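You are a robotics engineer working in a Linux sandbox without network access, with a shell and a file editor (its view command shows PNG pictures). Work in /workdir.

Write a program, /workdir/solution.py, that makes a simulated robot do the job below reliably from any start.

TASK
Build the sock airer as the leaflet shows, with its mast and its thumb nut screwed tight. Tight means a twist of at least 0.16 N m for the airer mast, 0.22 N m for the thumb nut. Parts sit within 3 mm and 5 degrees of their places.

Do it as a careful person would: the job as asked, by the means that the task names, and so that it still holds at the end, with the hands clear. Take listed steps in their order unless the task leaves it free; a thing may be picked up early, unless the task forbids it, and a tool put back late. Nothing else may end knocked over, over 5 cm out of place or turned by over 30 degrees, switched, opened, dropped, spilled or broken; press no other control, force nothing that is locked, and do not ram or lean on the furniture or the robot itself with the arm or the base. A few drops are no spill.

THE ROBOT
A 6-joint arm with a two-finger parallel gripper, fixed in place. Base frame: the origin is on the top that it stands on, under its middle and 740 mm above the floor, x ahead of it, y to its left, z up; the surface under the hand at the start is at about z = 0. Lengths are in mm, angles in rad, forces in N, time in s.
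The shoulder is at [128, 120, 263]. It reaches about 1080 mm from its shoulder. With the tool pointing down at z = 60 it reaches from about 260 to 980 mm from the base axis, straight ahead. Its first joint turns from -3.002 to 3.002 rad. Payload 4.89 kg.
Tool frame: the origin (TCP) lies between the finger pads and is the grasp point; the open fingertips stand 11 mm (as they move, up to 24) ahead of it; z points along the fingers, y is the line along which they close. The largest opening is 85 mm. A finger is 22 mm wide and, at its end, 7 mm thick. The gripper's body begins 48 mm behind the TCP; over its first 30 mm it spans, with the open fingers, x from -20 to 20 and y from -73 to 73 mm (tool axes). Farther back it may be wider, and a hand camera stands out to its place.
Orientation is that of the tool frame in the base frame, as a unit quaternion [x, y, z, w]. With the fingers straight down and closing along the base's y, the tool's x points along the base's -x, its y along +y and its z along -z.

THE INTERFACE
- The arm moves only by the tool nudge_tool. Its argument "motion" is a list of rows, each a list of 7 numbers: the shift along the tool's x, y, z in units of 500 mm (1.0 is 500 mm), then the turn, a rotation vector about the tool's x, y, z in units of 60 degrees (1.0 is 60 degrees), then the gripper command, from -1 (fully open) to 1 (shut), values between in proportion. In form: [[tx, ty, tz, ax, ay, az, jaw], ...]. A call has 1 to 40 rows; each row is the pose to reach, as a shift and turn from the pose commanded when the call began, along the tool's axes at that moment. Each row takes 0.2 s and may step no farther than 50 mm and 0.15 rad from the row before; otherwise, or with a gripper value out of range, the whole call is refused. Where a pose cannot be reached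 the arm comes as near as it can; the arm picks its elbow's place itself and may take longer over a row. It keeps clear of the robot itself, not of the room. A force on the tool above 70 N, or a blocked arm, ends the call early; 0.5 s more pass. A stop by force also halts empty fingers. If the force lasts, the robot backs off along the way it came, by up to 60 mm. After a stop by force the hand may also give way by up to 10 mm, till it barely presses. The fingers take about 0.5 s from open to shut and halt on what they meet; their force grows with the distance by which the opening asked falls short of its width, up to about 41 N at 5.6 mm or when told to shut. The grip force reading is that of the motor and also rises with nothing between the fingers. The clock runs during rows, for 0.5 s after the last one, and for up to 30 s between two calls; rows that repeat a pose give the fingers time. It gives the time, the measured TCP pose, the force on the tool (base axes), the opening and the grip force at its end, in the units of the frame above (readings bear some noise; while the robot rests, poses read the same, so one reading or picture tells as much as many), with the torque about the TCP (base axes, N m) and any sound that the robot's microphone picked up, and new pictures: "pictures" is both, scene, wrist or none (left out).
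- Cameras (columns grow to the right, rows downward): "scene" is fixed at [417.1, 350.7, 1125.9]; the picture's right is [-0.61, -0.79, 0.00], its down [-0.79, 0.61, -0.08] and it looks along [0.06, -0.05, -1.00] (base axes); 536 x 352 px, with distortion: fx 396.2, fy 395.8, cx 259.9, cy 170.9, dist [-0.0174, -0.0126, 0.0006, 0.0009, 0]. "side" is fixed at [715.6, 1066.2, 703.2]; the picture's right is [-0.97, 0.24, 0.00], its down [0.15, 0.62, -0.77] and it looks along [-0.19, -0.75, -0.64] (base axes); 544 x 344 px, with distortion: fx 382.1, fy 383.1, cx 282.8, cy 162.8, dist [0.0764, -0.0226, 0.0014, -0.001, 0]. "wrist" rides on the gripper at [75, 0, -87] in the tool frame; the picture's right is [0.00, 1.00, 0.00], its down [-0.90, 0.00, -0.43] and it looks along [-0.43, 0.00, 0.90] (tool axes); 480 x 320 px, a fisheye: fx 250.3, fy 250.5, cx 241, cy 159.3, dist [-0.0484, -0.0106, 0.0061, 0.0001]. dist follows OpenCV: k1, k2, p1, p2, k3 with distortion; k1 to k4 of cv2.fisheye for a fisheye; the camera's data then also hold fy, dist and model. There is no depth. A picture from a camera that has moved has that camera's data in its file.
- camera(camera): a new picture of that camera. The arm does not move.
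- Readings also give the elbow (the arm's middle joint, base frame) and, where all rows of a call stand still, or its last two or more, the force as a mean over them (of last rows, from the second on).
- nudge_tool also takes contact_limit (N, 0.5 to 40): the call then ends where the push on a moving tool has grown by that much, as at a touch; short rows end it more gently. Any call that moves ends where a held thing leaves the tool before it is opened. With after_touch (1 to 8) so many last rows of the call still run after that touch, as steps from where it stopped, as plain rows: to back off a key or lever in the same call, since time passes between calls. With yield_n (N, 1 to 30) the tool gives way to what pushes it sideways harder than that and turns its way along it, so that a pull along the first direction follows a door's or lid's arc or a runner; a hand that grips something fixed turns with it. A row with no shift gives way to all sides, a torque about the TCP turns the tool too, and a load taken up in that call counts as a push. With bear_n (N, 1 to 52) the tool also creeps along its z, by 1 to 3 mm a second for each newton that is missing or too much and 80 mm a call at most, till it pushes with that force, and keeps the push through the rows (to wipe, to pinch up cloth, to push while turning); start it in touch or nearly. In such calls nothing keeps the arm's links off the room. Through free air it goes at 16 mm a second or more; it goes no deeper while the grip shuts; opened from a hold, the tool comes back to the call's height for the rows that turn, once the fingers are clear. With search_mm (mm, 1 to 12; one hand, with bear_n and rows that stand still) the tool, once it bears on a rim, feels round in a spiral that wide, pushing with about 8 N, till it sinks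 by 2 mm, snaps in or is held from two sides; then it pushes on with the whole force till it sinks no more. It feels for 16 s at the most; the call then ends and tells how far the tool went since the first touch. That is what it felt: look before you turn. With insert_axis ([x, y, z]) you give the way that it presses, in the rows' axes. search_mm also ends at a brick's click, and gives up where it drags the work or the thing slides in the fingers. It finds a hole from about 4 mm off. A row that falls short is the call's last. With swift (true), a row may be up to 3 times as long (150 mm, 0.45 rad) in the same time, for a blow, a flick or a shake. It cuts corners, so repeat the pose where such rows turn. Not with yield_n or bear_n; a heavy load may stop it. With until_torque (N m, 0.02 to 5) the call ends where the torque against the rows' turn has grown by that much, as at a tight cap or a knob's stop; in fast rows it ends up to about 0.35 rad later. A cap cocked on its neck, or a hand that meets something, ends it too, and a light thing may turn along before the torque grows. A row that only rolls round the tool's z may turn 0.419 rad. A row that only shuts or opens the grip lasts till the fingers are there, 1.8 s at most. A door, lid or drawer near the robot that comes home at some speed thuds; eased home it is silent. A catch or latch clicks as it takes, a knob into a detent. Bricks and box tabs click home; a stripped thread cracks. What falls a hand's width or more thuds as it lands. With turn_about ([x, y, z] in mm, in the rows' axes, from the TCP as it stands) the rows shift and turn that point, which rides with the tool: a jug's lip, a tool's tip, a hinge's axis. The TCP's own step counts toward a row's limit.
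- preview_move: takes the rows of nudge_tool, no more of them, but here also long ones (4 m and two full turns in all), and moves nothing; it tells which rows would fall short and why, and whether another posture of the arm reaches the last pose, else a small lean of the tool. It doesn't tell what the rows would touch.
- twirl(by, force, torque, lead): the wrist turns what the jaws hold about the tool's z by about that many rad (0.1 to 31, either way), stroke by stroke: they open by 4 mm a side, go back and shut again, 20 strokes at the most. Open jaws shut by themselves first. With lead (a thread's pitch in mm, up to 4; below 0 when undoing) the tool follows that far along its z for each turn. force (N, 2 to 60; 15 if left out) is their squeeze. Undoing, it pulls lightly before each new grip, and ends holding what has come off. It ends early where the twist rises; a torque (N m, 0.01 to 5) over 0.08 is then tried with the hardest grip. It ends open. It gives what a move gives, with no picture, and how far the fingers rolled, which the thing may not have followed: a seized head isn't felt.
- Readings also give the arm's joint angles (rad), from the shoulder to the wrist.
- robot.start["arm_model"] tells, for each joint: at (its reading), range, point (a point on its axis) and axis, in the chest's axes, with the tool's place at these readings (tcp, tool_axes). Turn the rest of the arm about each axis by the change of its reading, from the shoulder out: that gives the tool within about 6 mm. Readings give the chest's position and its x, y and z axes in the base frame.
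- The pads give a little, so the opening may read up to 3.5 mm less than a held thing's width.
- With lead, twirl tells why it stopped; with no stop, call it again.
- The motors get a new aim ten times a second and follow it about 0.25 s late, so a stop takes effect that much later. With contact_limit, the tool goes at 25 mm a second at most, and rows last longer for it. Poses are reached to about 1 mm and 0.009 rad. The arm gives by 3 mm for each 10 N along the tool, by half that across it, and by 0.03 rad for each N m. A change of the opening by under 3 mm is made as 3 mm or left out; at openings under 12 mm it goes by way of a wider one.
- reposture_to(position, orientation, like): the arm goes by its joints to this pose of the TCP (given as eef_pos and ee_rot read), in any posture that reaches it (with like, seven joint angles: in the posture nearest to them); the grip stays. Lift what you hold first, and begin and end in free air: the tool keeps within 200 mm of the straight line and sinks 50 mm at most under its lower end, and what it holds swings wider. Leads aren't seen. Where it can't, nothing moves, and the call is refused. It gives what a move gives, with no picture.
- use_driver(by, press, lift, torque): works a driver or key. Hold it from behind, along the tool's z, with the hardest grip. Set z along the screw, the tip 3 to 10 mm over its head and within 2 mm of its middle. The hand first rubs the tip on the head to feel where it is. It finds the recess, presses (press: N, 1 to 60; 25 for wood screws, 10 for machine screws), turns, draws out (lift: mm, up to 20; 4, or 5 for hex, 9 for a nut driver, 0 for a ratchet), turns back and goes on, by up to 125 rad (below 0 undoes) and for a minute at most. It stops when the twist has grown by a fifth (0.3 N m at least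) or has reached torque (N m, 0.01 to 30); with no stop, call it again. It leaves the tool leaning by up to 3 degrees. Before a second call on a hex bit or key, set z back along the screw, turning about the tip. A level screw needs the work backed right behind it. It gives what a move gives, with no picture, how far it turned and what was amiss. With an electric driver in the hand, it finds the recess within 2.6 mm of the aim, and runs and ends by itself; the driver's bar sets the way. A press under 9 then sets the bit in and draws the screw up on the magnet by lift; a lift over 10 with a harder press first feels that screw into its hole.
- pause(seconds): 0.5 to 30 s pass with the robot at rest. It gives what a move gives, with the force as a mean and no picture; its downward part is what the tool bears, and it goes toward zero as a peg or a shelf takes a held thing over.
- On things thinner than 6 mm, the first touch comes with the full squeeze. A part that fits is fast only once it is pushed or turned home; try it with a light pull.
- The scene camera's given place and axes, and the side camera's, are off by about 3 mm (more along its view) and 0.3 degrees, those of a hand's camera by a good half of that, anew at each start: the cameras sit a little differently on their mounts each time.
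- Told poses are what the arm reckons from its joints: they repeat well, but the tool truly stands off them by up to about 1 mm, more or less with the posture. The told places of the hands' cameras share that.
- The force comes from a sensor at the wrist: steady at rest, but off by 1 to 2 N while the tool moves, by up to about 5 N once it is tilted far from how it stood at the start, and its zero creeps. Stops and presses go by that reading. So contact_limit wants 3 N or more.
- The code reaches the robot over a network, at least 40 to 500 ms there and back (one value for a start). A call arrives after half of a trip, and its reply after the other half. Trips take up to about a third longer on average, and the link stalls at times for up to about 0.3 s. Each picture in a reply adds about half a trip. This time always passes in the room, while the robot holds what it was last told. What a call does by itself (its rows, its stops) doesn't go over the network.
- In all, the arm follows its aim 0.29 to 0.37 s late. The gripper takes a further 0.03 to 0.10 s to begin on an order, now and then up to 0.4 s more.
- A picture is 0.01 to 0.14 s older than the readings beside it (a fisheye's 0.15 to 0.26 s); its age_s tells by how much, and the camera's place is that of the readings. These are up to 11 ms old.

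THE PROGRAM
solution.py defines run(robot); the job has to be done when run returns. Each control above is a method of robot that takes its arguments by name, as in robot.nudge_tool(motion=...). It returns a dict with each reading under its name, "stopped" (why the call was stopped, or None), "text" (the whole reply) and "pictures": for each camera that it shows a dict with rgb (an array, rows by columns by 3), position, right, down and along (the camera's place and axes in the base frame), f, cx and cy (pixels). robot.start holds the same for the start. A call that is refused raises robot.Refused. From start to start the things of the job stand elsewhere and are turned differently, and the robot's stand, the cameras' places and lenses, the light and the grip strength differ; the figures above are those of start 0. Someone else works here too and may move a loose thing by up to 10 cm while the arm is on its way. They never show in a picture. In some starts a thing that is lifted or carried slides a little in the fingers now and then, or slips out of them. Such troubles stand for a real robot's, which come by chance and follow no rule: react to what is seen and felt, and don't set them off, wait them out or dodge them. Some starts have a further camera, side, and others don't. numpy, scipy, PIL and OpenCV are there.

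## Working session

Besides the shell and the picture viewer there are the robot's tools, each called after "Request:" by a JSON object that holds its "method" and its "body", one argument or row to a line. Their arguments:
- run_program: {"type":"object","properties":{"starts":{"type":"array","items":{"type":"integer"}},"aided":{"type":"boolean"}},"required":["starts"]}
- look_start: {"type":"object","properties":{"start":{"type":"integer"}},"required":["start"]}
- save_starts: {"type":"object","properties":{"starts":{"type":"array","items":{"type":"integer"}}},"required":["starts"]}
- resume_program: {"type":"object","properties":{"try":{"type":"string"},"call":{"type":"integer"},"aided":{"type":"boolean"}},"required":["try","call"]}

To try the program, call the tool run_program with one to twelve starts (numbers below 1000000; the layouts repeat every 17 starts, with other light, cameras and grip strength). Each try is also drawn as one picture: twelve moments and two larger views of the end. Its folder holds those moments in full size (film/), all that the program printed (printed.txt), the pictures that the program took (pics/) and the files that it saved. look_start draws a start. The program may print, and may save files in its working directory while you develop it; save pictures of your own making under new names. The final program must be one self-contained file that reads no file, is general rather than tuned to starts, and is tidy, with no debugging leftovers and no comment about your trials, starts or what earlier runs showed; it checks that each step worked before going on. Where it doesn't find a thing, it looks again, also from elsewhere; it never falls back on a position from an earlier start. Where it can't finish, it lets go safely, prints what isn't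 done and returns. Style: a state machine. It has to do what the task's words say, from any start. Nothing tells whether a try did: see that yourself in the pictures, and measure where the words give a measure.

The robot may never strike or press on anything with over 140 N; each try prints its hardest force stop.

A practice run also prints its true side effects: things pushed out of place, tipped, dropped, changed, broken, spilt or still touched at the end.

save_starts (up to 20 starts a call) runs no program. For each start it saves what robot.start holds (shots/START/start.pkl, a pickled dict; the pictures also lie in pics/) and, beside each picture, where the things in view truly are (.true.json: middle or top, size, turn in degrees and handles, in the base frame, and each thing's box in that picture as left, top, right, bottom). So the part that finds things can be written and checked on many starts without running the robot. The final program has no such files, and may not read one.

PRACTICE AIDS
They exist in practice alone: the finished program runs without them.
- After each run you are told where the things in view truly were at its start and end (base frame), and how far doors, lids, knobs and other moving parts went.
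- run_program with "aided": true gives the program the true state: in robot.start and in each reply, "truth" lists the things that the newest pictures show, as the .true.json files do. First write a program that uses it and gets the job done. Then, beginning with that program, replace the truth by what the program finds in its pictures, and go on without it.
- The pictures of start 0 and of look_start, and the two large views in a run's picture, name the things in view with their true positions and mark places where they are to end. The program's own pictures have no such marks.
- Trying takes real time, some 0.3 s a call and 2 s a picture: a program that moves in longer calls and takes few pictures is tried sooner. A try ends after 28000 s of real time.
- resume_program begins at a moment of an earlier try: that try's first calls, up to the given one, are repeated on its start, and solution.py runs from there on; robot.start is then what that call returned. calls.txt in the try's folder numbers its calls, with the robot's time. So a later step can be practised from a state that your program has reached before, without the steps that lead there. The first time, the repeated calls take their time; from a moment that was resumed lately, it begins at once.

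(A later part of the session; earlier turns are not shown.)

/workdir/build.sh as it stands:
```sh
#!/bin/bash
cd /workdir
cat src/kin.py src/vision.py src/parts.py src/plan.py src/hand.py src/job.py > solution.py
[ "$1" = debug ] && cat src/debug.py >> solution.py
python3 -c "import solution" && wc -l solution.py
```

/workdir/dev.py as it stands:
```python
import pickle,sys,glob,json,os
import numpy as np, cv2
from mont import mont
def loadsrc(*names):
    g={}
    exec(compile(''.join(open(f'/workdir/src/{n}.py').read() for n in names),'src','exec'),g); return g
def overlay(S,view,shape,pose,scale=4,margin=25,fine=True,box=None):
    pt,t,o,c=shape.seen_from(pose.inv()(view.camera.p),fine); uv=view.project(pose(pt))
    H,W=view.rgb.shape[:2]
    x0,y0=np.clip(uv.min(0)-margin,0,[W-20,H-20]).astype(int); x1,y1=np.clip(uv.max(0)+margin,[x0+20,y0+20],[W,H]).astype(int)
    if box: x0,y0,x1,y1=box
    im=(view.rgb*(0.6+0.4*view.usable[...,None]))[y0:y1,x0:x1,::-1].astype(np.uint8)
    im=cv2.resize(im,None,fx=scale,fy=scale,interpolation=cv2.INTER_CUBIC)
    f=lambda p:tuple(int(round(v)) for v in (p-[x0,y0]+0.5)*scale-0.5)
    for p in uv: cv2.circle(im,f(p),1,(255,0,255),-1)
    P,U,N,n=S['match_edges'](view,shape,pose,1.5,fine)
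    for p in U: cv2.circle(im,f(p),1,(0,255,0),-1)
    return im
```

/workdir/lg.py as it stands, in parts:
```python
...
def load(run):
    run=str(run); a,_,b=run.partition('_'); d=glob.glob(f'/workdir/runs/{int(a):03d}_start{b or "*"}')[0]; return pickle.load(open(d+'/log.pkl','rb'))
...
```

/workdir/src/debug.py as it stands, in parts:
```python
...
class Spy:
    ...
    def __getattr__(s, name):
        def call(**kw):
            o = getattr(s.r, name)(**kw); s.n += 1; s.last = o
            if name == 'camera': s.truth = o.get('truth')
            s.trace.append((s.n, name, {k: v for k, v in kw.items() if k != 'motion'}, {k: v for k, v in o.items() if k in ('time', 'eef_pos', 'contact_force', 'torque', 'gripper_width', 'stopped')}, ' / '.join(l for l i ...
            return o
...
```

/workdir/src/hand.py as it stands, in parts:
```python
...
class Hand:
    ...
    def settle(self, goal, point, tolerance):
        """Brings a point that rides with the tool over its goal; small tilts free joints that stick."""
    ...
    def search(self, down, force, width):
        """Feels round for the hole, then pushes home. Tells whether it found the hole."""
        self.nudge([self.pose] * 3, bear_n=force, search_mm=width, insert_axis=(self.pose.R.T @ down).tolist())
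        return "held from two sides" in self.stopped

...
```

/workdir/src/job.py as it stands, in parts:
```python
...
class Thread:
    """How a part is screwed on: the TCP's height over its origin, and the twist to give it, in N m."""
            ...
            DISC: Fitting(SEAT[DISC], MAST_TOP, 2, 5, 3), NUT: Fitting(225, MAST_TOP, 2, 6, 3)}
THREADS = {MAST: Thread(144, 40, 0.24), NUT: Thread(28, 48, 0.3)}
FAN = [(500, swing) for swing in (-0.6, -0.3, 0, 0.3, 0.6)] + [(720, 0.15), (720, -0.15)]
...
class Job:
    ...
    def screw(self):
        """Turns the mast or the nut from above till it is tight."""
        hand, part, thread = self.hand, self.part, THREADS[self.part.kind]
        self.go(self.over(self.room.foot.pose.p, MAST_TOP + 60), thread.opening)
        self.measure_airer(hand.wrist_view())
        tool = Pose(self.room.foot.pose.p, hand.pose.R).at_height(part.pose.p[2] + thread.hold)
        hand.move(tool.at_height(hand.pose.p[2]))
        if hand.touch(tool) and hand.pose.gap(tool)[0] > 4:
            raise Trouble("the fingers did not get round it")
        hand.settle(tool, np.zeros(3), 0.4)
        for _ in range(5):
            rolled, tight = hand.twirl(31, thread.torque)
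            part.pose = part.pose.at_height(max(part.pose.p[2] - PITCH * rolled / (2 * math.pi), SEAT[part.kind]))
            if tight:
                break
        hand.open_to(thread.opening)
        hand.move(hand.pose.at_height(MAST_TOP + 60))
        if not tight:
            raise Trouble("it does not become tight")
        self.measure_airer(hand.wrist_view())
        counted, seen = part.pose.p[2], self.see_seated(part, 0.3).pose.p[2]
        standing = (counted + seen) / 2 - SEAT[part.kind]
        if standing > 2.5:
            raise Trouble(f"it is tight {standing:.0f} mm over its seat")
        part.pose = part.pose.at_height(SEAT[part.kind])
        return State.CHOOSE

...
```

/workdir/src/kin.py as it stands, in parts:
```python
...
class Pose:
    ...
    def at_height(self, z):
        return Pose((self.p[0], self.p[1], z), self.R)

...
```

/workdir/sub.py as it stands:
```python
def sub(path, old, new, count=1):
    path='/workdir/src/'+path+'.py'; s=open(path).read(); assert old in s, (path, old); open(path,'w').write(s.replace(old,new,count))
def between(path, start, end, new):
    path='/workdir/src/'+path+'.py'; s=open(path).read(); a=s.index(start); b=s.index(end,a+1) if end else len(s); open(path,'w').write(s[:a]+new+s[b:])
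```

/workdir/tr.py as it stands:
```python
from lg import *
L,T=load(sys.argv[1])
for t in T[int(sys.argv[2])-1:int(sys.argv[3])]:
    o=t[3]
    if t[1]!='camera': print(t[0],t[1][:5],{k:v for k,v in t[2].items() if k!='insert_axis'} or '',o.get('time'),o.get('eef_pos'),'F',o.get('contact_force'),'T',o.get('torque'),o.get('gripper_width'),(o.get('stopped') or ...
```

View /workdir/runs/048_start91/film.png

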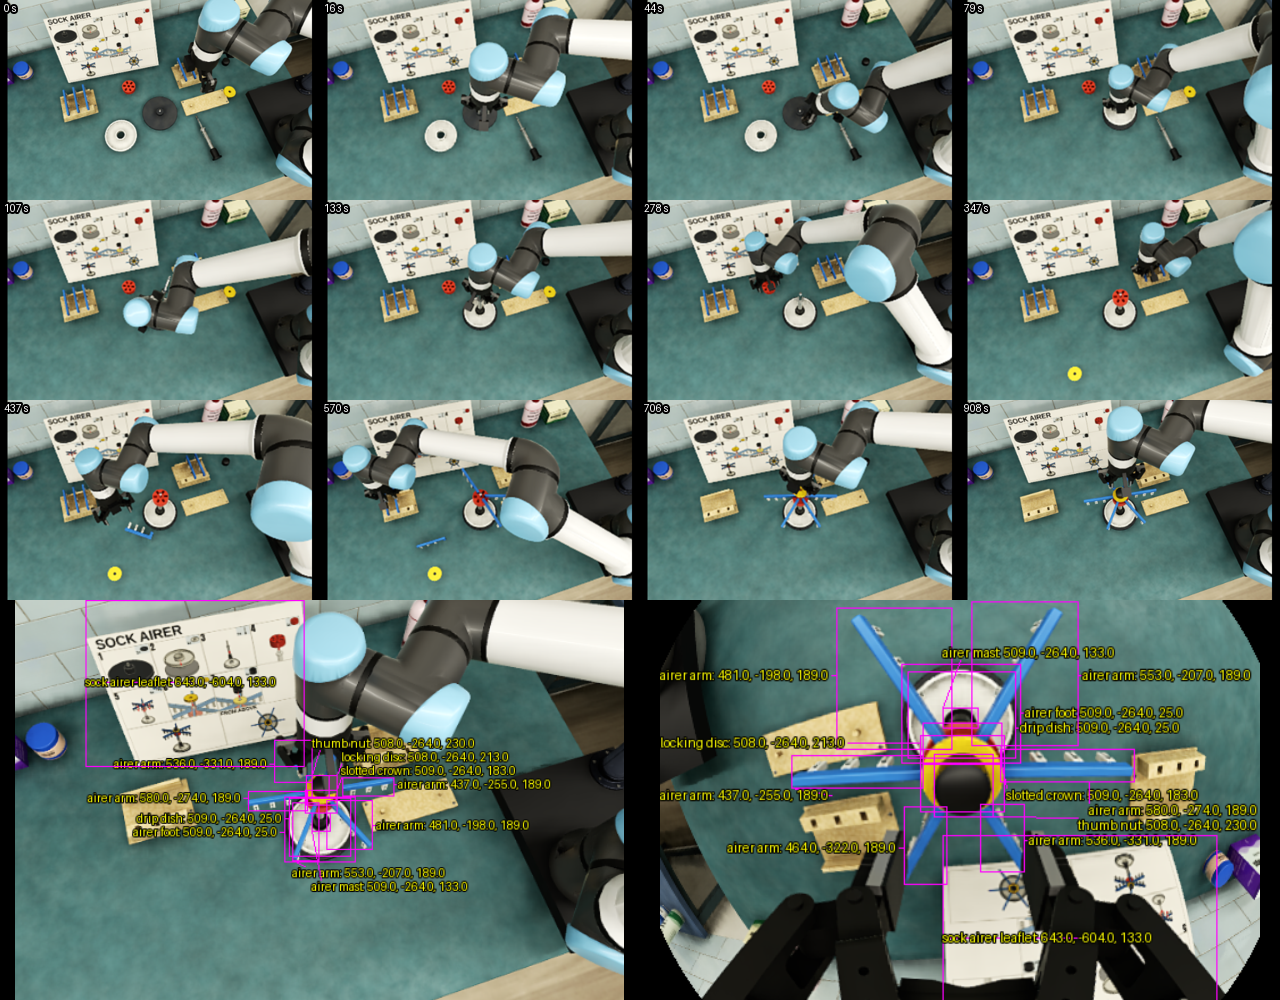

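```bash
cd /workdir; python3 - <<'E'
from lg import *
for d in sorted(glob.glob('runs/048*')):
    run=d.split('/')[1].replace('_start','_'); L,T=load(run)
    for t in T:
        o=t[3]
        if 'contact_force' in o and t[1]!='camera' and np.linalg.norm(o['contact_force'])>12:
            e=[e for e in L if e['call']<=t[0]][-1]
            print(run,t[0],e['state'],e['part'],{k:v for k,v in t[2].items() if k!='insert_axis'},o['eef_pos'],o['contact_force'],o['gripper_width'])
E
```

```text
048_100 72 SCREW mast {} [539.2, 212.6, 187.0] [3.9, -4.0, 11.5] 41.0
048_100 73 SCREW mast {} [539.1, 212.5, 186.9] [3.3, -0.8, 13.5] 41.0
048_89 72 SCREW mast {} [631.9, 98.1, 187.6] [4.4, 8.3, 13.3] 40.7
048_89 73 SCREW mast {} [632.1, 98.5, 187.4] [4.8, 8.7, 14.8] 40.7
048_89 74 SCREW mast {} [631.6, 98.1, 187.5] [5.3, 9.4, 17.6] 40.7
048_89 75 SCREW mast {} [632.0, 98.7, 187.4] [3.0, 9.3, 21.2] 40.7
048_89 76 SCREW mast {} [631.9, 98.8, 187.4] [4.4, 11.2, 23.6] 40.7
048_89 77 SCREW mast {} [632.0, 98.6, 187.3] [4.1, 13.2, 28.3] 40.7
048_89 78 SCREW mast {} [631.9, 98.1, 187.3] [5.9, 12.7, 30.2] 40.7
048_89 79 SCREW mast {} [632.0, 98.9, 187.1] [5.3, 13.8, 31.8] 40.7
048_90 69 SCREW mast {} [485.9, 242.1, 187.2] [5.3, 2.3, 11.5] 40.5
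048_90 70 SCREW mast {} [486.3, 242.0, 187.1] [4.8, 2.4, 13.9] 40.5
048_90 71 SCREW mast {} [486.7, 242.2, 187.0] [6.0, 1.4, 18.0] 40.5
048_90 72 SCREW mast {} [485.9, 242.3, 187.0] [8.9, 1.2, 20.4] 40.5
048_90 73 SCREW mast {} [486.0, 242.1, 186.9] [8.5, 3.7, 22.9] 40.5
048_91 73 SCREW mast {} [508.6, -264.5, 187.3] [-0.2, -4.7, 11.4] 40.4
048_91 74 SCREW mast {} [508.6, -264.9, 187.2] [0.2, -2.9, 14.4] 40.4
048_91 75 SCREW mast {} [508.4, -264.7, 187.2] [0.8, -4.0, 16.7] 40.4
048_91 76 SCREW mast {} [508.2, -264.5, 187.2] [-1.3, -6.4, 18.1] 40.4
048_91 77 SCREW mast {} [508.4, -264.3, 187.0] [-1.7, -6.3, 22.9] 40.4
048_91 78 SCREW mast {} [508.6, -264.6, 187.0] [-0.3, -8.3, 24.9] 40.4
048_91 79 SCREW mast {} [508.6, -264.3, 187.0] [1.0, -5.9, 27.7] 40.4
048_91 80 SCREW mast {} [508.6, -264.3, 187.0] [0.9, -6.3, 27.4] 40.4
048_94 65 AIM mast {'contact_limit': 4} [498.8, -269.1, 115.7] [-12.1, 1.0, -6.0] 17.6
048_94 76 SCREW mast {} [485.5, -277.7, 187.4] [1.3, 1.9, 14.7] 40.7
048_94 77 SCREW mast {} [485.5, -277.4, 187.4] [3.8, 1.0, 16.9] 40.7
048_94 78 SCREW mast {} [485.2, -277.5, 187.3] [2.1, -0.2, 18.8] 40.7
048_94 79 SCREW mast {} [485.4, -277.1, 187.3] [0.6, 0.3, 23.3] 40.7
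048_94 80 SCREW mast {} [485.4, -277.5, 187.2] [0.6, 1.6, 26.0] 40.7
048_94 81 SCREW mast {} [485.7, -277.3, 187.2] [1.2, 0.5, 28.3] 40.7
048_94 82 SCREW mast {} [485.2, -277.5, 187.2] [1.9, 0.0, 30.5] 40.7
048_95 69 SCREW mast {} [584.3, -315.8, 187.0] [-1.5, 1.7, 12.4] 40.5
048_95 70 SCREW mast {} [584.1, -315.7, 186.9] [-3.3, 3.1, 14.4] 40.5
048_96 73 SCREW mast {} [476.5, 290.1, 187.1] [-0.2, 1.8, 16.5] 39.6
048_96 74 SCREW mast {} [476.0, 290.1, 187.0] [0.5, 0.7, 18.9] 39.6
048_96 75 SCREW mast {} [475.9, 290.5, 187.1] [0.6, -0.2, 21.4] 39.6
048_96 76 SCREW mast {} [476.3, 290.6, 187.1] [-0.9, -0.2, 21.6] 39.6
048_96 77 SCREW mast {} [476.1, 290.4, 187.0] [-0.4, -0.6, 25.9] 39.6
048_96 78 SCREW mast {} [476.7, 290.8, 186.9] [-1.1, 0.6, 28.1] 39.6
048_97 85 SCREW mast {} [427.2, 318.2, 187.1] [-6.3, -2.5, 10.5] 40.3
048_97 86 SCREW mast {} [427.7, 317.9, 187.2] [-8.1, -6.7, 16.5] 40.3
048_97 87 SCREW mast {} [427.5, 318.2, 187.1] [-7.0, -4.0, 18.5] 40.3
048_97 88 SCREW mast {} [427.9, 318.2, 187.1] [-8.9, -5.1, 21.6] 40.3
048_97 89 SCREW mast {} [427.6, 318.4, 187.1] [-9.1, -4.4, 23.0] 40.3
048_97 90 SCREW mast {} [427.7, 318.3, 187.1] [-9.2, -5.6, 25.5] 40.3
048_97 91 SCREW mast {} [427.5, 317.9, 187.0] [-10.0, -6.1, 28.1] 40.3
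048_98 71 SCREW mast {} [399.2, -487.8, 187.3] [-3.2, -0.3, 11.6] 40.3
048_98 72 SCREW mast {} [399.2, -487.8, 187.2] [-1.1, -2.0, 15.6] 40.3
048_98 73 SCREW mast {} [399.1, -487.3, 187.2] [-4.3, -2.8, 17.6] 40.3
048_98 74 SCREW mast {} [399.4, -487.5, 187.2] [-3.5, -2.4, 20.2] 40.3
048_98 75 SCREW mast {} [399.0, -487.4, 187.2] [-1.9, -2.8, 22.1] 40.3
048_98 76 SCREW mast {} [399.3, -487.3, 187.2] [-3.3, -3.1, 24.6] 40.3
048_98 77 SCREW mast {} [399.2, -487.3, 187.1] [-1.8, -2.5, 26.4] 40.3
048_99 73 SCREW mast {} [634.3, 96.8, 187.0] [0.4, 2.0, 14.0] 40.3
048_99 74 SCREW mast {} [634.3, 96.8, 187.0] [-0.3, 2.2, 16.4] 40.3
048_99 75 SCREW mast {} [633.9, 96.8, 187.0] [-1.3, 2.3, 18.5] 40.3
048_99 76 SCREW mast {} [634.2, 96.7, 187.0] [0.0, 1.7, 20.5] 40.3
048_99 77 SCREW mast {} [634.1, 96.7, 186.9] [-0.7, 0.5, 22.6] 40.3
```

```bash
cd /workdir; python3 tr.py 48_89 66 84; python3 tr.py 48_92 64 76; python3 tr.py 48_94 60 68
```

```text
66 nudge  150.7 [631.3, 97.7, 290.0] F [0.0, 0.1, 0.2] T [-0.02, 0.02, 0.02] 40.3  
68 nudge  152.8 [631.4, 97.7, 290.1] F [-0.1, 0.2, 0.0] T [-0.03, -0.01, 0.01] 40.3  
69 nudge {'contact_limit': 5.0} 158.2 [632.5, 99.3, 187.3] F [-0.1, -0.1, 5.0] T [0.0, 0.03, 0.01] 40.7  
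70 nudge  159.6 [632.2, 98.9, 187.3] F [2.2, 2.9, 6.8] T [-0.14, 0.13, 0.0] 40.7  
71 nudge  161.1 [632.3, 99.4, 187.3] F [2.1, 5.6, 9.1] T [-0.31, 0.09, -0.02] 40.7  
72 nudge  162.5 [631.9, 98.1, 187.6] F [4.4, 8.3, 13.3] T [-0.4, 0.24, 0.03] 40.7  
73 nudge  164.0 [632.1, 98.5, 187.4] F [4.8, 8.7, 14.8] T [-0.44, 0.25, 0.01] 40.7  
74 nudge  165.4 [631.6, 98.1, 187.5] F [5.3, 9.4, 17.6] T [-0.47, 0.29, 0.03] 40.7  
75 nudge  166.9 [632.0, 98.7, 187.4] F [3.0, 9.3, 21.2] T [-0.5, 0.19, -0.02] 40.7  
76 nudge  168.3 [631.9, 98.8, 187.4] F [4.4, 11.2, 23.6] T [-0.58, 0.24, -0.04] 40.7  
77 nudge  169.8 [632.0, 98.6, 187.3] F [4.1, 13.2, 28.3] T [-0.64, 0.24, -0.01] 40.7  
78 nudge  171.2 [631.9, 98.1, 187.3] F [5.9, 12.7, 30.2] T [-0.61, 0.32, 0.02] 40.7  
79 nudge  172.8 [632.0, 98.9, 187.1] F [5.3, 13.8, 31.8] T [-0.68, 0.26, -0.04] 40.7  
80 twirl {'by': 31, 'force': 15, 'torque': 0.24, 'lead': 1.5} 237.1 [631.1, 97.1, 184.7] F [0.6, -0.1, -0.2] T [0.02, 0.11, -0.01] 38.4  mean force: [0.25, 0.01, -0.31] / fingers rolled: 16.581 / strokes: 6
81 twirl {'by': 31, 'force': 15, 'torque': 0.24, 'lead': 1.5} 305.0 [631.3, 97.5, 182.4] F [0.7, -0.1, -0.2] T [0.02, 0.11, 0.0] 38.4 the twist at the wrist rose to the torque asked for mean force: [0.46, 0.13, -0.23] / fingers rolled: 10.018 / strokes: 8
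82 nudge  306.4 [631.3, 97.5, 182.4] F [0.8, 0.1, -0.2] T [-0.01, 0.13, 0.0] 41.0  mean force: [0.48, 0.1, -0.18]
83 nudge  308.3 [631.4, 97.5, 290.6] F [0.0, 0.3, -0.9] T [-0.03, 0.01, -0.02] 41.0  
64 nudge  118.3 [488.0, 314.5, 131.5] F [-1.1, -2.0, 0.7] T [0.28, 0.0, 0.22] 17.6  
65 nudge  119.4 [488.0, 314.4, 131.3] F [-1.1, -2.2, 1.0] T [0.34, 0.0, 0.23] 17.6  
66 nudge  120.5 [487.8, 313.1, 132.3] F [-1.5, -1.6, 0.8] T [0.29, -0.02, 0.25] 17.6  
67 nudge  121.6 [488.1, 314.3, 131.8] F [-1.6, -1.5, 1.2] T [0.33, -0.02, 0.26] 17.6  
68 nudge {'contact_limit': 4} 123.0 [488.2, 314.0, 120.8] F [-1.2, -1.6, 3.1] T [0.21, 0.02, 0.2] 17.6 stopped in row 4: the force on the tool changed by as much a 
69 nudge  124.3 [488.2, 314.0, 120.8] F [-0.9, -1.7, 2.0] T [0.32, 0.02, 0.2] 36.5  mean force: [-1.06, -1.74, 2.21]
70 nudge  125.6 [476.0, 359.3, 138.2] F [-1.0, -1.8, 1.7] T [0.29, 0.0, 0.2] 36.5  
72 nudge  130.3 [492.1, 301.3, 290.1] F [0.2, -0.3, 0.7] T [0.05, 0.03, 0.0] 40.3  
74 nudge  131.5 [492.1, 300.4, 290.0] F [0.3, -0.6, 0.7] T [0.09, 0.04, 0.0] 40.3  
75 nudge {'contact_limit': 5.0} 136.6 [492.1, 300.6, 186.9] F [0.3, -0.1, 1.8] T [0.02, 0.04, 0.0] 40.3 stopped in row 19: the force on the tool changed by as much  
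76 twirl {'by': 31, 'force': 15, 'torque': 0.24, 'lead': 1.5} 196.4 [491.6, 301.5, 184.1] F [0.3, -0.3, 0.7] T [0.05, 0.05, -0.02] 38.4  mean force: [0.22, -0.24, 0.87] / fingers rolled: 16.755 / strokes: 6
60 nudge  150.4 [389.4, -329.0, 168.1] F [-2.7, -0.5, -3.8] T [0.03, -0.08, -0.05] 17.6  
61 nudge  153.4 [500.2, -269.2, 150.5] F [-2.8, 0.2, -3.3] T [-0.11, -0.15, 0.09] 17.6  
63 nudge  157.9 [500.2, -269.7, 141.7] F [-9.7, 0.3, -5.0] T [-0.27, 0.44, 0.62] 17.6  
64 nudge {'contact_limit': 6} 159.9 [500.0, -269.6, 127.1] F [-9.0, 0.6, -4.0] T [-0.2, 0.3, 0.63] 17.6  
65 nudge {'contact_limit': 4} 161.8 [498.8, -269.1, 115.7] F [-12.1, 1.0, -6.0] T [-0.42, 0.44, 0.6] 17.6 stopped in row 4: the force on the tool changed by as much a 
66 nudge  163.5 [499.7, -269.2, 116.9] F [-9.7, 1.2, -4.5] T [-0.31, 0.48, 0.75] 27.5  mean force: [-9.79, 1.14, -4.77]
67 nudge  165.2 [542.5, -243.9, 115.6] F [-9.5, 0.2, -3.8] T [-0.27, 0.4, 0.61] 27.5  
```

```bash
cd /workdir; cat > p27.py <<'E'
from sub import *
sub('job','MAST: Thread(144, 40, 0.24)','MAST: Thread(148, 40, 0.24)')
sub('job','hand.settle(tool, np.zeros(3), 0.4)','hand.settle(tool.at_height(hand.pose.p[2]), np.zeros(3), 0.4)')
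E
python3 p27.py; ./build.sh debug; python3 - <<'E'
from lg import *
# force changes in ordinary moves: anything the hand met without meaning to
for d in sorted(glob.glob('runs/04[68]*')):
    run=d.split('/')[1].replace('_start','_'); L,T=load(run); last=None
    for t in T:
        o=t[3]
        if 'contact_force' not in o or t[1]=='camera': continue
        if last is not None and np.linalg.norm(np.subtract(o['eef_pos'],last['eef_pos']))<30 and np.linalg.norm(np.subtract(o['contact_force'],last['contact_force']))>6:
            e=[e for e in L if e['call']<=t[0]][-1]
            if e['state']!='SCREW': print(run,t[0],e['state'],e['part'],{k:v for k,v in t[2].items() if k!='insert_axis'},o['eef_pos'],last['contact_force'],o['contact_force'],o['gripper_width'])
        last=o
E
```

```text
2032 solution.py
046_79 283 AIM nut {'bear_n': 6, 'search_mm': 3} [480.5, 236.2, 254.7] [0.9, -0.5, -1.2] [-0.3, -0.6, 4.8] 33.6
046_79 284 AIM nut {} [480.5, 236.2, 254.7] [-0.3, -0.6, 4.8] [0.9, -0.4, -1.4] 54.4
046_88 100 AIM crown {} [576.6, 170.3, 195.7] [4.7, 3.1, -1.8] [-0.4, 0.5, 0.2] 78.4
046_88 148 AIM arm {'bear_n': 4, 'search_mm': 2} [616.0, 149.8, 221.4] [-0.2, -0.5, -0.1] [0.6, 7.2, 2.6] 8.1
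046_88 149 AIM arm {} [615.9, 149.9, 221.4] [0.6, 7.2, 2.6] [-0.5, 0.0, -0.1] 25.5
048_94 63 AIM mast {} [500.2, -269.7, 141.7] [-2.8, 0.2, -3.3] [-9.7, 0.3, -5.0] 17.6
048_98 97 AIM crown {'contact_limit': 4} [398.5, -486.7, 237.6] [-0.3, 0.1, -0.3] [3.5, -4.0, -2.5] 57.6
048_98 99 AIM crown {} [398.3, -487.0, 195.4] [3.2, -1.8, 4.7] [-0.6, 0.2, 0.0] 78.4
```

Request:
{"method": "run_program", "body": {
  "starts": [101,102,103,104,105,106,107,108,109,110,111,112]
}}

```text
start 101: the program ran to its end; ended at 745 s after 271 calls; force stops 0; side effects: none; picture: runs/049_start101/film.png
truly, at the start (base frame, mm): airer foot middle [506.0, 284.0, 25.0], turned 140.0 degrees; drip dish middle [554.0, 492.0, 11.0], turned 31.0 degrees; slotted crown middle [634.0, 379.0, 12.0], turned 53.0 degrees; airer arm middle [808.0, 361.0, 34.0], turned -45.0 degrees; airer arm middle [779.0, 331.0, 34.0], turned -45.0 degrees; airer arm middle [749.0, 302.0, 34.0], turned -45.0 degrees; airer arm middle [441.0, -6.0, 34.0], turned -45.0 degrees; airer arm middle [411.0, -36.0, 34.0], turned -45.0 degrees; airer arm middle [381.0, -66.0, 34.0], turned -45.0 degrees; locking disc middle [602.0, 132.0, 4.0], turned 28.0 degrees; airer mast middle [283.0, 65.0, 21.0], turned -114.0 degrees; thumb nut middle [350.0, 308.0, 13.0], turned 18.0 degrees; sock airer leaflet middle [716.0, -19.0, 133.0], turned -132.0 degrees; wool rinse flask cap middle [441.0, -330.0, 177.0], turned -133.0 degrees
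truly, at the end (base frame, mm): airer foot middle [506.0, 284.0, 25.0], turned 140.0 degrees; drip dish middle [506.0, 285.0, 25.0], turned 31.0 degrees; slotted crown middle [506.0, 284.0, 183.0], turned 121.0 degrees; airer arm middle [579.0, 285.0, 189.0], turned 1.0 degrees; airer arm middle [542.0, 347.0, 189.0], turned 61.0 degrees; airer arm middle [470.0, 222.0, 189.0], turned -120.0 degrees; airer arm middle [434.0, 284.0, 189.0], turned -180.0 degrees; airer arm middle [543.0, 222.0, 189.0], turned -60.0 degrees; airer arm middle [470.0, 347.0, 189.0], turned 120.0 degrees; locking disc middle [507.0, 284.0, 213.0], turned 14.0 degrees; airer mast middle [506.0, 284.0, 133.0], turned 68.0 degrees; thumb nut middle [506.0, 284.0, 230.0], turned -1.0 degrees; sock airer leaflet middle [716.0, -19.0, 133.0], turned -132.0 degrees
grasp, arm: it has moved
calls 271 views 71 real 897 s

start 102: the program ran to its end; ended at 765 s after 258 calls; force stops 0; side effects: none; picture: runs/049_start102/film.png
truly, at the start (base frame, mm): airer foot middle [574.0, 160.0, 25.0], turned 113.0 degrees; drip dish middle [552.0, 427.0, 11.0], turned 46.0 degrees; slotted crown middle [884.0, 554.0, 12.0], turned 68.0 degrees; airer arm middle [844.0, 397.0, 34.0], turned -45.0 degrees; airer arm middle [814.0, 367.0, 34.0], turned -45.0 degrees; airer arm middle [784.0, 337.0, 34.0], turned -45.0 degrees; airer arm middle [476.0, 29.0, 34.0], turned -45.0 degrees; airer arm middle [446.0, -1.0, 34.0], turned -45.0 degrees; airer arm middle [416.0, -30.0, 34.0], turned -45.0 degrees; locking disc middle [310.0, 128.0, 12.0], turned -159.0 degrees; airer mast middle [363.0, 299.0, 15.0], turned -7.0 degrees; thumb nut middle [238.0, -45.0, 13.0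], turned 174.0 degrees
truly, at the end (base frame, mm): airer foot middle [574.0, 160.0, 25.0], turned 113.0 degrees; drip dish middle [574.0, 159.0, 25.0], turned 46.0 degrees; slotted crown middle [573.0, 160.0, 183.0], turned 93.0 degrees; airer arm middle [569.0, 232.0, 189.0], turned 93.0 degrees; airer arm middle [576.0, 88.0, 189.0], turned -87.0 degrees; airer arm middle [637.0, 127.0, 189.0], turned -27.0 degrees; airer arm middle [512.0, 121.0, 189.0], turned -148.0 degrees; airer arm middle [634.0, 199.0, 189.0], turned 33.0 degrees; airer arm middle [509.0, 193.0, 189.0], turned 153.0 degrees; locking disc middle [574.0, 161.0, 213.0], turned 172.0 degrees; airer mast middle [574.0, 160.0, 133.0], turned -8.0 degrees; thumb nut middle [574.0, 160.0, 230.0], turned 131.0 degrees; sock airer leaflet middle [782.0, 66.0, 133.0], turned -134.0 degrees
calls 258 views 65 real 957 s

start 103: the program ran to its end; ended at 757 s after 261 calls; force stops 0; side effects: none; picture: runs/049_start103/film.png
truly, at the start (base frame, mm): airer foot middle [375.0, -539.0, 25.0], turned 80.0 degrees; drip dish middle [134.0, -429.0, 11.0], turned 65.0 degrees; slotted crown middle [215.0, -232.0, 12.0], turned 44.0 degrees; airer arm middle [416.0, -223.0, 34.0], turned 0.0 degrees; airer arm middle [416.0, -265.0, 34.0], turned 0.0 degrees; airer arm middle [416.0, -307.0, 34.0], turned 0.0 degrees; airer arm middle [416.0, -743.0, 34.0], turned 0.0 degrees; airer arm middle [416.0, -785.0, 34.0], turned 0.0 degrees; airer arm middle [416.0, -827.0, 34.0], turned 0.0 degrees; locking disc middle [233.0, -797.0, 12.0], turned 64.0 degrees; airer mast middle [91.0, -688.0, 15.0], turned -94.0 degrees; thumb nut middle [206.0, -566.0, 13.0],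 turned -15.0 degrees; sock airer leaflet middle [611.0, -476.0, 133.0], turned -87.0 degrees; sock clip pot cap middle [637.0, -58.0, 52.0], turned -92.0 degrees
truly, at the end (base frame, mm): airer foot middle [374.0, -539.0, 25.0], turned 80.0 degrees; drip dish middle [374.0, -539.0, 25.0], turned 64.0 degrees; slotted crown middle [374.0, -539.0, 183.0], turned 4.0 degrees; airer arm middle [302.0, -543.0, 189.0], turned -176.0 degrees; airer arm middle [342.0, -604.0, 189.0], turned -116.0 degrees; airer arm middle [414.0, -599.0, 189.0], turned -57.0 degrees; airer arm middle [334.0, -479.0, 189.0], turned 124.0 degrees; airer arm middle [406.0, -474.0, 189.0], turned 64.0 degrees; airer arm middle [446.0, -535.0, 189.0], turned 3.0 degrees; locking disc middle [375.0, -539.0, 213.0], turned 19.0 degrees; airer mast middle [374.0, -539.0, 133.0], turned 65.0 degrees; thumb nut middle [374.0, -539.0, 230.0], turned -63.0 degrees; sock airer leaflet middle [611.0, -476.0, 133.0], turned -87.0 degrees
grasp, nut: it has moved
calls 261 views 64 real 919 s

start 104: the program ran to its end; ended at 1088 s after 408 calls; force stops 0; side effects: none; picture: runs/049_start104/film.png
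truly, at the start (base frame, mm): airer foot middle [681.0, 213.0, 25.0], turned 77.0 degrees; drip dish middle [439.0, 309.0, 11.0], turned -110.0 degrees; slotted crown middle [713.0, 552.0, 12.0], turned -4.0 degrees; airer arm middle [879.0, 361.0, 34.0], turned -45.0 degrees; airer arm middle [849.0, 332.0, 34.0], turned -45.0 degrees; airer arm middle [820.0, 302.0, 34.0], turned -45.0 degrees; airer arm middle [511.0, -6.0, 34.0], turned -45.0 degrees; airer arm middle [482.0, -36.0, 34.0], turned -45.0 degrees; airer arm middle [452.0, -66.0, 34.0], turned -45.0 degrees; locking disc middle [618.0, 44.0, 4.0], turned -134.0 degrees; airer mast middle [457.0, 98.0, 15.0], turned -136.0 degrees; thumb nut middle [337.0, 205.0, 13.0], turned -46.0 degrees; wool rinse flask cap middle [512.0, -330.0, 177.0], turned -133.0 degrees; wool rinse flask middle [512.0, -330.0, 93.0], turned -133.0 degrees; sock airer leaflet middle [807.0, 3.0, 133.0], turned -134.0 degrees
truly, at the end (base frame, mm): airer foot middle [681.0, 213.0, 25.0], turned 77.0 degrees; drip dish middle [680.0, 213.0, 25.0], turned -110.0 degrees; slotted crown middle [681.0, 213.0, 183.0], turned 37.0 degrees; airer arm middle [738.0, 256.0, 187.0], turned 37.0 degrees; airer arm middle [623.0, 170.0, 187.0], turned -143.0 degrees; airer arm middle [762.0, 241.0, 12.0], turned 109.0 degrees; airer arm middle [615.0, 241.0, 187.0], turned 157.0 degrees; airer arm middle [747.0, 185.0, 187.0], turned -23.0 degrees; airer arm middle [689.0, 141.0, 187.0], turned -83.0 degrees; locking disc middle [618.0, 44.0, 4.0], turned -134.0 degrees; airer mast middle [681.0, 213.0, 133.0], turned 50.0 degrees; thumb nut middle [337.0, 205.0, 13.0], turned -46.0 degrees; sock airer leaflet middle [807.0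, 3.0, 133.0], turned -134.0 degrees
grasp, crown: it slipped out of the fingers
aim, arm: it slipped out of the fingers
grasp, arm: there is no room to take it
grasp, arm: there is no room to take it
grasp, arm: there is no room to take it
grasp, arm: there is no room to take it
grasp, arm: there is no room to take it
grasp, arm: there is no room to take it
grasp, arm: there is no room to take it
grasp, arm: there is no room to take it
grasp, arm: there is no room to take it
grasp, arm: there is no room to take it
grasp, arm: there is no room to take it
grasp, arm: there is no room to take it
grasp, arm: there is no room to take it
not done: arm, disc, nut
calls 408 views 130 real 969 s

start 105: the program ran to its end; ended at 777 s after 310 calls; force stops 0; side effects: none; picture: runs/049_start105/film.png
truly, at the start (base frame, mm): airer foot middle [578.0, 169.0, 25.0], turned 142.0 degrees; drip dish middle [524.0, 424.0, 11.0], turned -123.0 degrees; slotted crown middle [390.0, 191.0, 12.0], turned -49.0 degrees; airer arm middle [773.0, 326.0, 34.0], turned -45.0 degrees; airer arm middle [743.0, 296.0, 34.0], turned -45.0 degrees; airer arm middle [714.0, 266.0, 34.0], turned -45.0 degrees; airer arm middle [405.0, -42.0, 34.0], turned -45.0 degrees; airer arm middle [375.0, -71.0, 34.0], turned -45.0 degrees; airer arm middle [346.0, -101.0, 34.0], turned -45.0 degrees; locking disc middle [486.0, 21.0, 4.0], turned -89.0 degrees; airer mast middle [416.0, 103.0, 15.0], turned 50.0 degrees; thumb nut middle [227.0, 191.0, 13.0], turned 47.0 degrees
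truly, at the end (base frame, mm): airer foot middle [578.0, 169.0, 25.0], turned 142.0 degrees; drip dish middle [578.0, 168.0, 25.0], turned -122.0 degrees; slotted crown middle [578.0, 168.0, 183.0], turned -27.0 degrees; airer arm middle [518.0, 129.0, 189.0], turned -147.0 degrees; airer arm middle [643.0, 135.0, 189.0], turned -27.0 degrees; airer arm middle [514.0, 201.0, 189.0], turned 153.0 degrees; airer arm middle [639.0, 207.0, 189.0], turned 33.0 degrees; airer arm middle [582.0, 96.0, 189.0], turned -87.0 degrees; airer arm middle [575.0, 240.0, 189.0], turned 93.0 degrees; locking disc middle [578.0, 168.0, 213.0], turned -126.0 degrees; airer mast middle [578.0, 169.0, 133.0], turned 7.0 degrees; thumb nut middle [578.0, 169.0, 230.0], turned 17.0 degrees; sock airer leaflet middle [698.0, -22.0, 133.0], turned -136.0 degrees
grasp, arm: it slipped out of the fingers
calls 310 views 71 real 921 s

start 106: the program ran to its end; ended at 869 s after 304 calls; force stops 0; side effects: none; picture: runs/049_start106/film.png
truly, at the start (base frame, mm): airer foot middle [631.0, 98.0, 25.0], turned 51.0 degrees; drip dish middle [541.0, 335.0, 11.0], turned -128.0 degrees; slotted crown middle [699.0, 560.0, 12.0], turned -84.0 degrees; airer arm middle [914.0, 326.0, 34.0], turned -45.0 degrees; airer arm middle [885.0, 296.0, 34.0], turned -45.0 degrees; airer arm middle [855.0, 266.0, 34.0], turned -45.0 degrees; airer arm middle [547.0, -42.0, 34.0], turned -45.0 degrees; airer arm middle [517.0, -72.0, 34.0], turned -45.0 degrees; airer arm middle [487.0, -101.0, 34.0], turned -45.0 degrees; locking disc middle [387.0, 225.0, 4.0], turned 41.0 degrees; airer mast middle [486.0, -235.0, 15.0], turned -157.0 degrees; thumb nut middle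 [344.0, -138.0, 13.0], turned 87.0 degrees
truly, at the end (base frame, mm): airer foot middle [589.0, 176.0, 25.0], turned 53.0 degrees; drip dish middle [589.0, 176.0, 25.0], turned -128.0 degrees; slotted crown middle [589.0, 176.0, 183.0], turned -25.0 degrees; airer arm middle [595.0, 104.0, 189.0], turned -85.0 degrees; airer arm middle [583.0, 248.0, 189.0], turned 95.0 degrees; airer arm middle [524.0, 207.0, 189.0], turned 155.0 degrees; airer arm middle [530.0, 135.0, 189.0], turned -145.0 degrees; airer arm middle [649.0, 218.0, 189.0], turned 35.0 degrees; airer arm middle [655.0, 146.0, 189.0], turned -25.0 degrees; locking disc middle [589.0, 176.0, 213.0], turned 13.0 degrees; airer mast middle [589.0, 176.0, 133.0], turned 33.0 degrees; thumb nut middle [589.0, 176.0, 230.0], turned 46.0 degrees; sock airer leaflet middle [810.0, -67.0, 133.0], turned -136.0 degrees
calibrate, foot: the foot is not where it was
calls 304 views 81 real 938 s

start 107: the program ran to its end; ended at 856 s after 286 calls; force stops 0; side effects: none; picture: runs/049_start107/film.png
truly, at the start (base frame, mm): airer foot middle [486.0, 242.0, 25.0], turned -40.0 degrees; drip dish middle [675.0, 151.0, 11.0], turned 143.0 degrees; slotted crown middle [545.0, 395.0, 12.0], turned 16.0 degrees; airer arm middle [879.0, 291.0, 34.0], turned -45.0 degrees; airer arm middle [849.0, 261.0, 34.0], turned -45.0 degrees; airer arm middle [820.0, 231.0, 34.0], turned -45.0 degrees; airer arm middle [511.0, -77.0, 34.0], turned -45.0 degrees; airer arm middle [482.0, -107.0, 34.0], turned -45.0 degrees; airer arm middle [452.0, -136.0, 34.0], turned -45.0 degrees; locking disc middle [369.0, 143.0, 4.0], turned 71.0 degrees; airer mast middle [558.0, 28.0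, 15.0], turned -66.0 degrees; thumb nut middle [389.0, -175.0, 13.0], turned -52.0 degrees
truly, at the end (base frame, mm): airer foot middle [486.0, 242.0, 25.0], turned -41.0 degrees; drip dish middle [486.0, 242.0, 25.0], turned 143.0 degrees; slotted crown middle [486.0, 242.0, 183.0], turned 50.0 degrees; airer arm middle [508.0, 174.0, 189.0], turned -72.0 degrees; airer arm middle [556.0, 229.0, 189.0], turned -11.0 degrees; airer arm middle [533.0, 297.0, 189.0], turned 48.0 degrees; airer arm middle [438.0, 189.0, 189.0], turned -132.0 degrees; airer arm middle [416.0, 258.0, 189.0], turned 166.0 degrees; airer arm middle [464.0, 311.0, 189.0], turned 107.0 degrees; locking disc middle [486.0, 243.0, 213.0], turned 51.0 degrees; airer mast middle [486.0, 242.0, 133.0], turned 12.0 degrees; thumb nut middle [486.0, 242.0, 230.0], turned -79.0 degrees
calls 286 views 67 real 917 s

start 108: the program ran to its end; ended at 838 s after 313 calls; force stops 0; side effects: none; picture: runs/049_start108/film.png
truly, at the start (base frame, mm): airer foot middle [509.0, -264.0, 25.0], turned -179.0 degrees; drip dish middle [693.0, -219.0, 11.0], turned -177.0 degrees; slotted crown middle [604.0, -419.0, 12.0], turned 96.0 degrees; airer arm middle [877.0, -416.0, 34.0], turned -90.0 degrees; airer arm middle [835.0, -416.0, 34.0], turned -90.0 degrees; airer arm middle [793.0, -416.0, 34.0], turned -90.0 degrees; airer arm middle [357.0, -416.0, 34.0], turned -90.0 degrees; airer arm middle [315.0, -416.0, 34.0], turned -90.0 degrees; airer arm middle [273.0, -416.0, 34.0], turned -90.0 degrees; locking disc middle [184.0, -265.0, 8.0], turned -13.0 degrees; airer mast middle [358.0, -106.0, 15.0], turned -86.0 degrees; thumb nut middle [140.0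, -410.0, 13.0], turned -146.0 degrees; sock airer leaflet middle [643.0, -604.0, 133.0], turned 175.0 degrees
truly, at the end (base frame, mm): airer foot middle [509.0, -264.0, 25.0], turned -179.0 degrees; drip dish middle [509.0, -264.0, 25.0], turned -178.0 degrees; slotted crown middle [509.0, -263.0, 183.0], turned 117.0 degrees; airer arm middle [549.0, -203.0, 189.0], turned 56.0 degrees; airer arm middle [469.0, -323.0, 189.0], turned -124.0 degrees; airer arm middle [541.0, -328.0, 189.0], turned -64.0 degrees; airer arm middle [437.0, -258.0, 189.0], turned 176.0 degrees; airer arm middle [581.0, -268.0, 189.0], turned -4.0 degrees; airer arm middle [477.0, -198.0, 189.0], turned 116.0 degrees; locking disc middle [509.0, -264.0, 213.0], turned 73.0 degrees; airer mast middle [509.0, -264.0, 133.0], turned -39.0 degrees; thumb nut middle [509.0, -264.0, 230.0], turned -175.0 degrees; sock airer leaflet middle [643.0, -604.0, 133.0], turned 175.0 degrees
set_aside, disc: it slipped out of the fingers
calls 313 views 80 real 976 s

start 109: the program ran to its end; ended at 978 s after 345 calls; force stops 0; side effects: none; picture: runs/049_start109/film.png
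truly, at the start (base frame, mm): airer foot middle [492.0, 301.0, 25.0], turned -106.0 degrees; drip dish middle [598.0, 512.0, 11.0], turned -90.0 degrees; slotted crown middle [933.0, 536.0, 12.0], turned -97.0 degrees; airer arm middle [844.0, 397.0, 34.0], turned -45.0 degrees; airer arm middle [814.0, 367.0, 34.0], turned -45.0 degrees; airer arm middle [784.0, 337.0, 34.0], turned -45.0 degrees; airer arm middle [476.0, 29.0, 34.0], turned -45.0 degrees; airer arm middle [446.0, -1.0, 34.0], turned -45.0 degrees; airer arm middle [416.0, -30.0, 34.0], turned -45.0 degrees; locking disc middle [646.0, 225.0, 4.0], turned -166.0 degrees; airer mast middle [375.0, -131.0, 15.0], turned -160.0 degrees; thumb nut middle [366.0, 184.0, 21.0], turned -141.0 degrees; wool rinse flask cap middle [476.0, -295.0, 177.0], turned -133.0 degrees; wool rinse flask middle [476.0, -295.0, 93.0], turned -133.0 degrees; washing line carton middle [384.0, -389.0, 40.0], turned -133.0 degrees
truly, at the end (base frame, mm): airer foot middle [492.0, 301.0, 25.0], turned -106.0 degrees; drip dish middle [492.0, 301.0, 25.0], turned -89.0 degrees; slotted crown middle [491.0, 301.0, 183.0], turned -67.0 degrees; airer arm middle [464.0, 367.0, 189.0], turned 112.0 degrees; airer arm middle [447.0, 243.0, 189.0], turned -127.0 degrees; airer arm middle [563.0, 291.0, 189.0], turned -8.0 degrees; airer arm middle [420.0, 310.0, 189.0], turned 172.0 degrees; airer arm middle [518.0, 234.0, 189.0], turned -68.0 degrees; airer arm middle [536.0, 358.0, 189.0], turned 52.0 degrees; locking disc middle [491.0, 301.0, 213.0], turned 152.0 degrees; airer mast middle [492.0, 301.0, 133.0], turned 61.0 degrees; thumb nut middle [492.0, 301.0, 230.0], turned 167.0 degrees; sock airer leaflet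 middle [780.0, 70.0, 133.0], turned -134.0 degrees
grasp, arm: it slipped out of the fingers
aim, disc: it slipped out of the fingers
calls 345 views 96 real 1082 s

start 110: the program ran to its end; ended at 789 s after 272 calls; force stops 0; side effects: none; picture: runs/049_start110/film.png
truly, at the start (base frame, mm): airer foot middle [497.0, 90.0, 25.0], turned -44.0 degrees; drip dish middle [462.0, 559.0, 11.0], turned 64.0 degrees; slotted crown middle [657.0, 166.0, 12.0], turned -116.0 degrees; airer arm middle [773.0, 326.0, 34.0], turned -45.0 degrees; airer arm middle [743.0, 296.0, 34.0], turned -45.0 degrees; airer arm middle [714.0, 266.0, 34.0], turned -45.0 degrees; airer arm middle [405.0, -42.0, 34.0], turned -45.0 degrees; airer arm middle [375.0, -71.0, 34.0], turned -45.0 degrees; airer arm middle [346.0, -101.0, 34.0], turned -45.0 degrees; locking disc middle [580.0, 300.0, 4.0], turned 84.0 degrees; airer mast middle [377.0, 107.0, 15.0], turned -115.0 degrees; thumb nut middle [294.0, 183.0, 13.0], turned 98.0 degrees; sock airer leaflet middle [669.0, -64.0, 133.0], turned -135.0 degrees
truly, at the end (base frame, mm): airer foot middle [497.0, 90.0, 25.0], turned -44.0 degrees; drip dish middle [498.0, 89.0, 25.0], turned 64.0 degrees; slotted crown middle [496.0, 90.0, 183.0], turned -86.0 degrees; airer arm middle [500.0, 18.0, 189.0], turned -87.0 degrees; airer arm middle [492.0, 162.0, 189.0], turned 93.0 degrees; airer arm middle [557.0, 129.0, 189.0], turned 33.0 degrees; airer arm middle [432.0, 122.0, 189.0], turned 153.0 degrees; airer arm middle [561.0, 57.0, 189.0], turned -27.0 degrees; airer arm middle [436.0, 50.0, 189.0], turned -147.0 degrees; locking disc middle [497.0, 90.0, 213.0], turned 64.0 degrees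; airer mast middle [497.0, 90.0, 133.0], turned 51.0 degrees; thumb nut middle [497.0, 90.0, 230.0], turned 75.0 degrees; sock airer leaflet middle [669.0, -64.0, 133.0], turned -135.0 degrees
calls 272 views 65 real 915 s

start 111: the program ran to its end; ended at 846 s after 304 calls; force stops 0; side effects: none; picture: runs/049_start111/film.png
truly, at the start (base frame, mm): airer foot middle [485.0, -277.0, 25.0], turned -137.0 degrees; drip dish middle [718.0, -127.0, 11.0], turned -38.0 degrees; slotted crown middle [909.0, -249.0, 12.0], turned 109.0 degrees; airer arm middle [827.0, -366.0, 34.0], turned -90.0 degrees; airer arm middle [785.0, -366.0, 34.0], turned -90.0 degrees; airer arm middle [743.0, -366.0, 34.0], turned -90.0 degrees; airer arm middle [307.0, -366.0, 34.0], turned -90.0 degrees; airer arm middle [265.0, -366.0, 34.0], turned -90.0 degrees; airer arm middle [223.0, -366.0, 34.0], turned -90.0 degrees; locking disc middle [515.0, -97.0, 4.0], turned 12.0 degrees; airer mast middle [102.0, -254.0, 16.0], turned 16.0 degrees; thumb nut middle [177.0, -361.0, 15.0], turned -1.0 degrees; wool rinse flask cap middle [78.0, -595.0, 177.0], turned -178.0 degrees; wool rinse flask middle [78.0, -595.0, 93.0], turned -178.0 degrees; sock airer leaflet middle [515.0, -544.0, 133.0], turned -178.0 degrees; washing line carton middle [-53.0, -596.0, 40.0], turned -178.0 degrees
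truly, at the end (base frame, mm): airer foot middle [569.0, -317.0, 25.0], turned -136.0 degrees; drip dish middle [569.0, -317.0, 25.0], turned -38.0 degrees; slotted crown middle [569.0, -317.0, 183.0], turned 100.0 degrees; airer arm middle [557.0, -246.0, 189.0], turned 99.0 degrees; airer arm middle [637.0, -342.0, 189.0], turned -21.0 degrees; airer arm middle [502.0, -291.0, 189.0], turned 159.0 degrees; airer arm middle [581.0, -388.0, 189.0], turned -80.0 degrees; airer arm middle [513.0, -363.0, 189.0], turned -140.0 degrees; airer arm middle [625.0, -271.0, 189.0], turned 40.0 degrees; locking disc middle [569.0, -318.0, 213.0], turned -24.0 degrees; airer mast middle [569.0, -317.0, 133.0], turned -84.0 degrees; thumb nut middle [569.0, -317.0, 230.0], turned -35.0 degrees; sock airer leaflet middle [515.0, -544.0, 133.0], turned -178.0 degrees
calibrate, foot: the foot is not where it was
calls 304 views 81 real 949 s

start 112: the program ran to its end; ended at 748 s after 290 calls; force stops 0; side effects: none; picture: runs/049_start112/film.png
truly, at the start (base frame, mm): airer foot middle [584.0, -316.0, 25.0], turned 95.0 degrees; drip dish middle [954.0, -131.0, 11.0], turned 136.0 degrees; slotted crown middle [972.0, -409.0, 12.0], turned -122.0 degrees; airer arm middle [877.0, -416.0, 34.0], turned -90.0 degrees; airer arm middle [835.0, -416.0, 34.0], turned -90.0 degrees; airer arm middle [793.0, -416.0, 34.0], turned -90.0 degrees; airer arm middle [357.0, -416.0, 34.0], turned -90.0 degrees; airer arm middle [315.0, -416.0, 34.0], turned -90.0 degrees; airer arm middle [273.0, -416.0, 34.0], turned -90.0 degrees; locking disc middle [314.0, -131.0, 4.0], turned 125.0 degrees; airer mast middle [454.0, -122.0, 15.0], turned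 -54.0 degrees; thumb nut middle [556.0, -471.0, 13.0], turned -89.0 degrees; sock airer leaflet middle [544.0, -619.0, 133.0], turned -177.0 degrees; wool rinse flask cap middle [128.0, -645.0, 177.0], turned -178.0 degrees
truly, at the end (base frame, mm): airer foot middle [584.0, -315.0, 25.0], turned 94.0 degrees; drip dish middle [583.0, -315.0, 25.0], turned 136.0 degrees; slotted crown middle [584.0, -316.0, 183.0], turned -125.0 degrees; airer arm middle [542.0, -375.0, 189.0], turned -125.0 degrees; airer arm middle [553.0, -250.0, 189.0], turned 115.0 degrees; airer arm middle [512.0, -310.0, 189.0], turned 175.0 degrees; airer arm middle [656.0, -322.0, 189.0], turned -5.0 degrees; airer arm middle [615.0, -381.0, 189.0], turned -65.0 degrees; airer arm middle [626.0, -257.0, 189.0], turned 55.0 degrees; locking disc middle [584.0, -315.0, 213.0], turned 106.0 degrees; airer mast middle [584.0, -315.0, 133.0], turned -18.0 degrees; thumb nut middle [584.0, -316.0, 230.0], turned -144.0 degrees; sock airer leaflet middle [544.0, -619.0, 133.0], turned -177.0 degrees
calls 290 views 65 real 935 s
```

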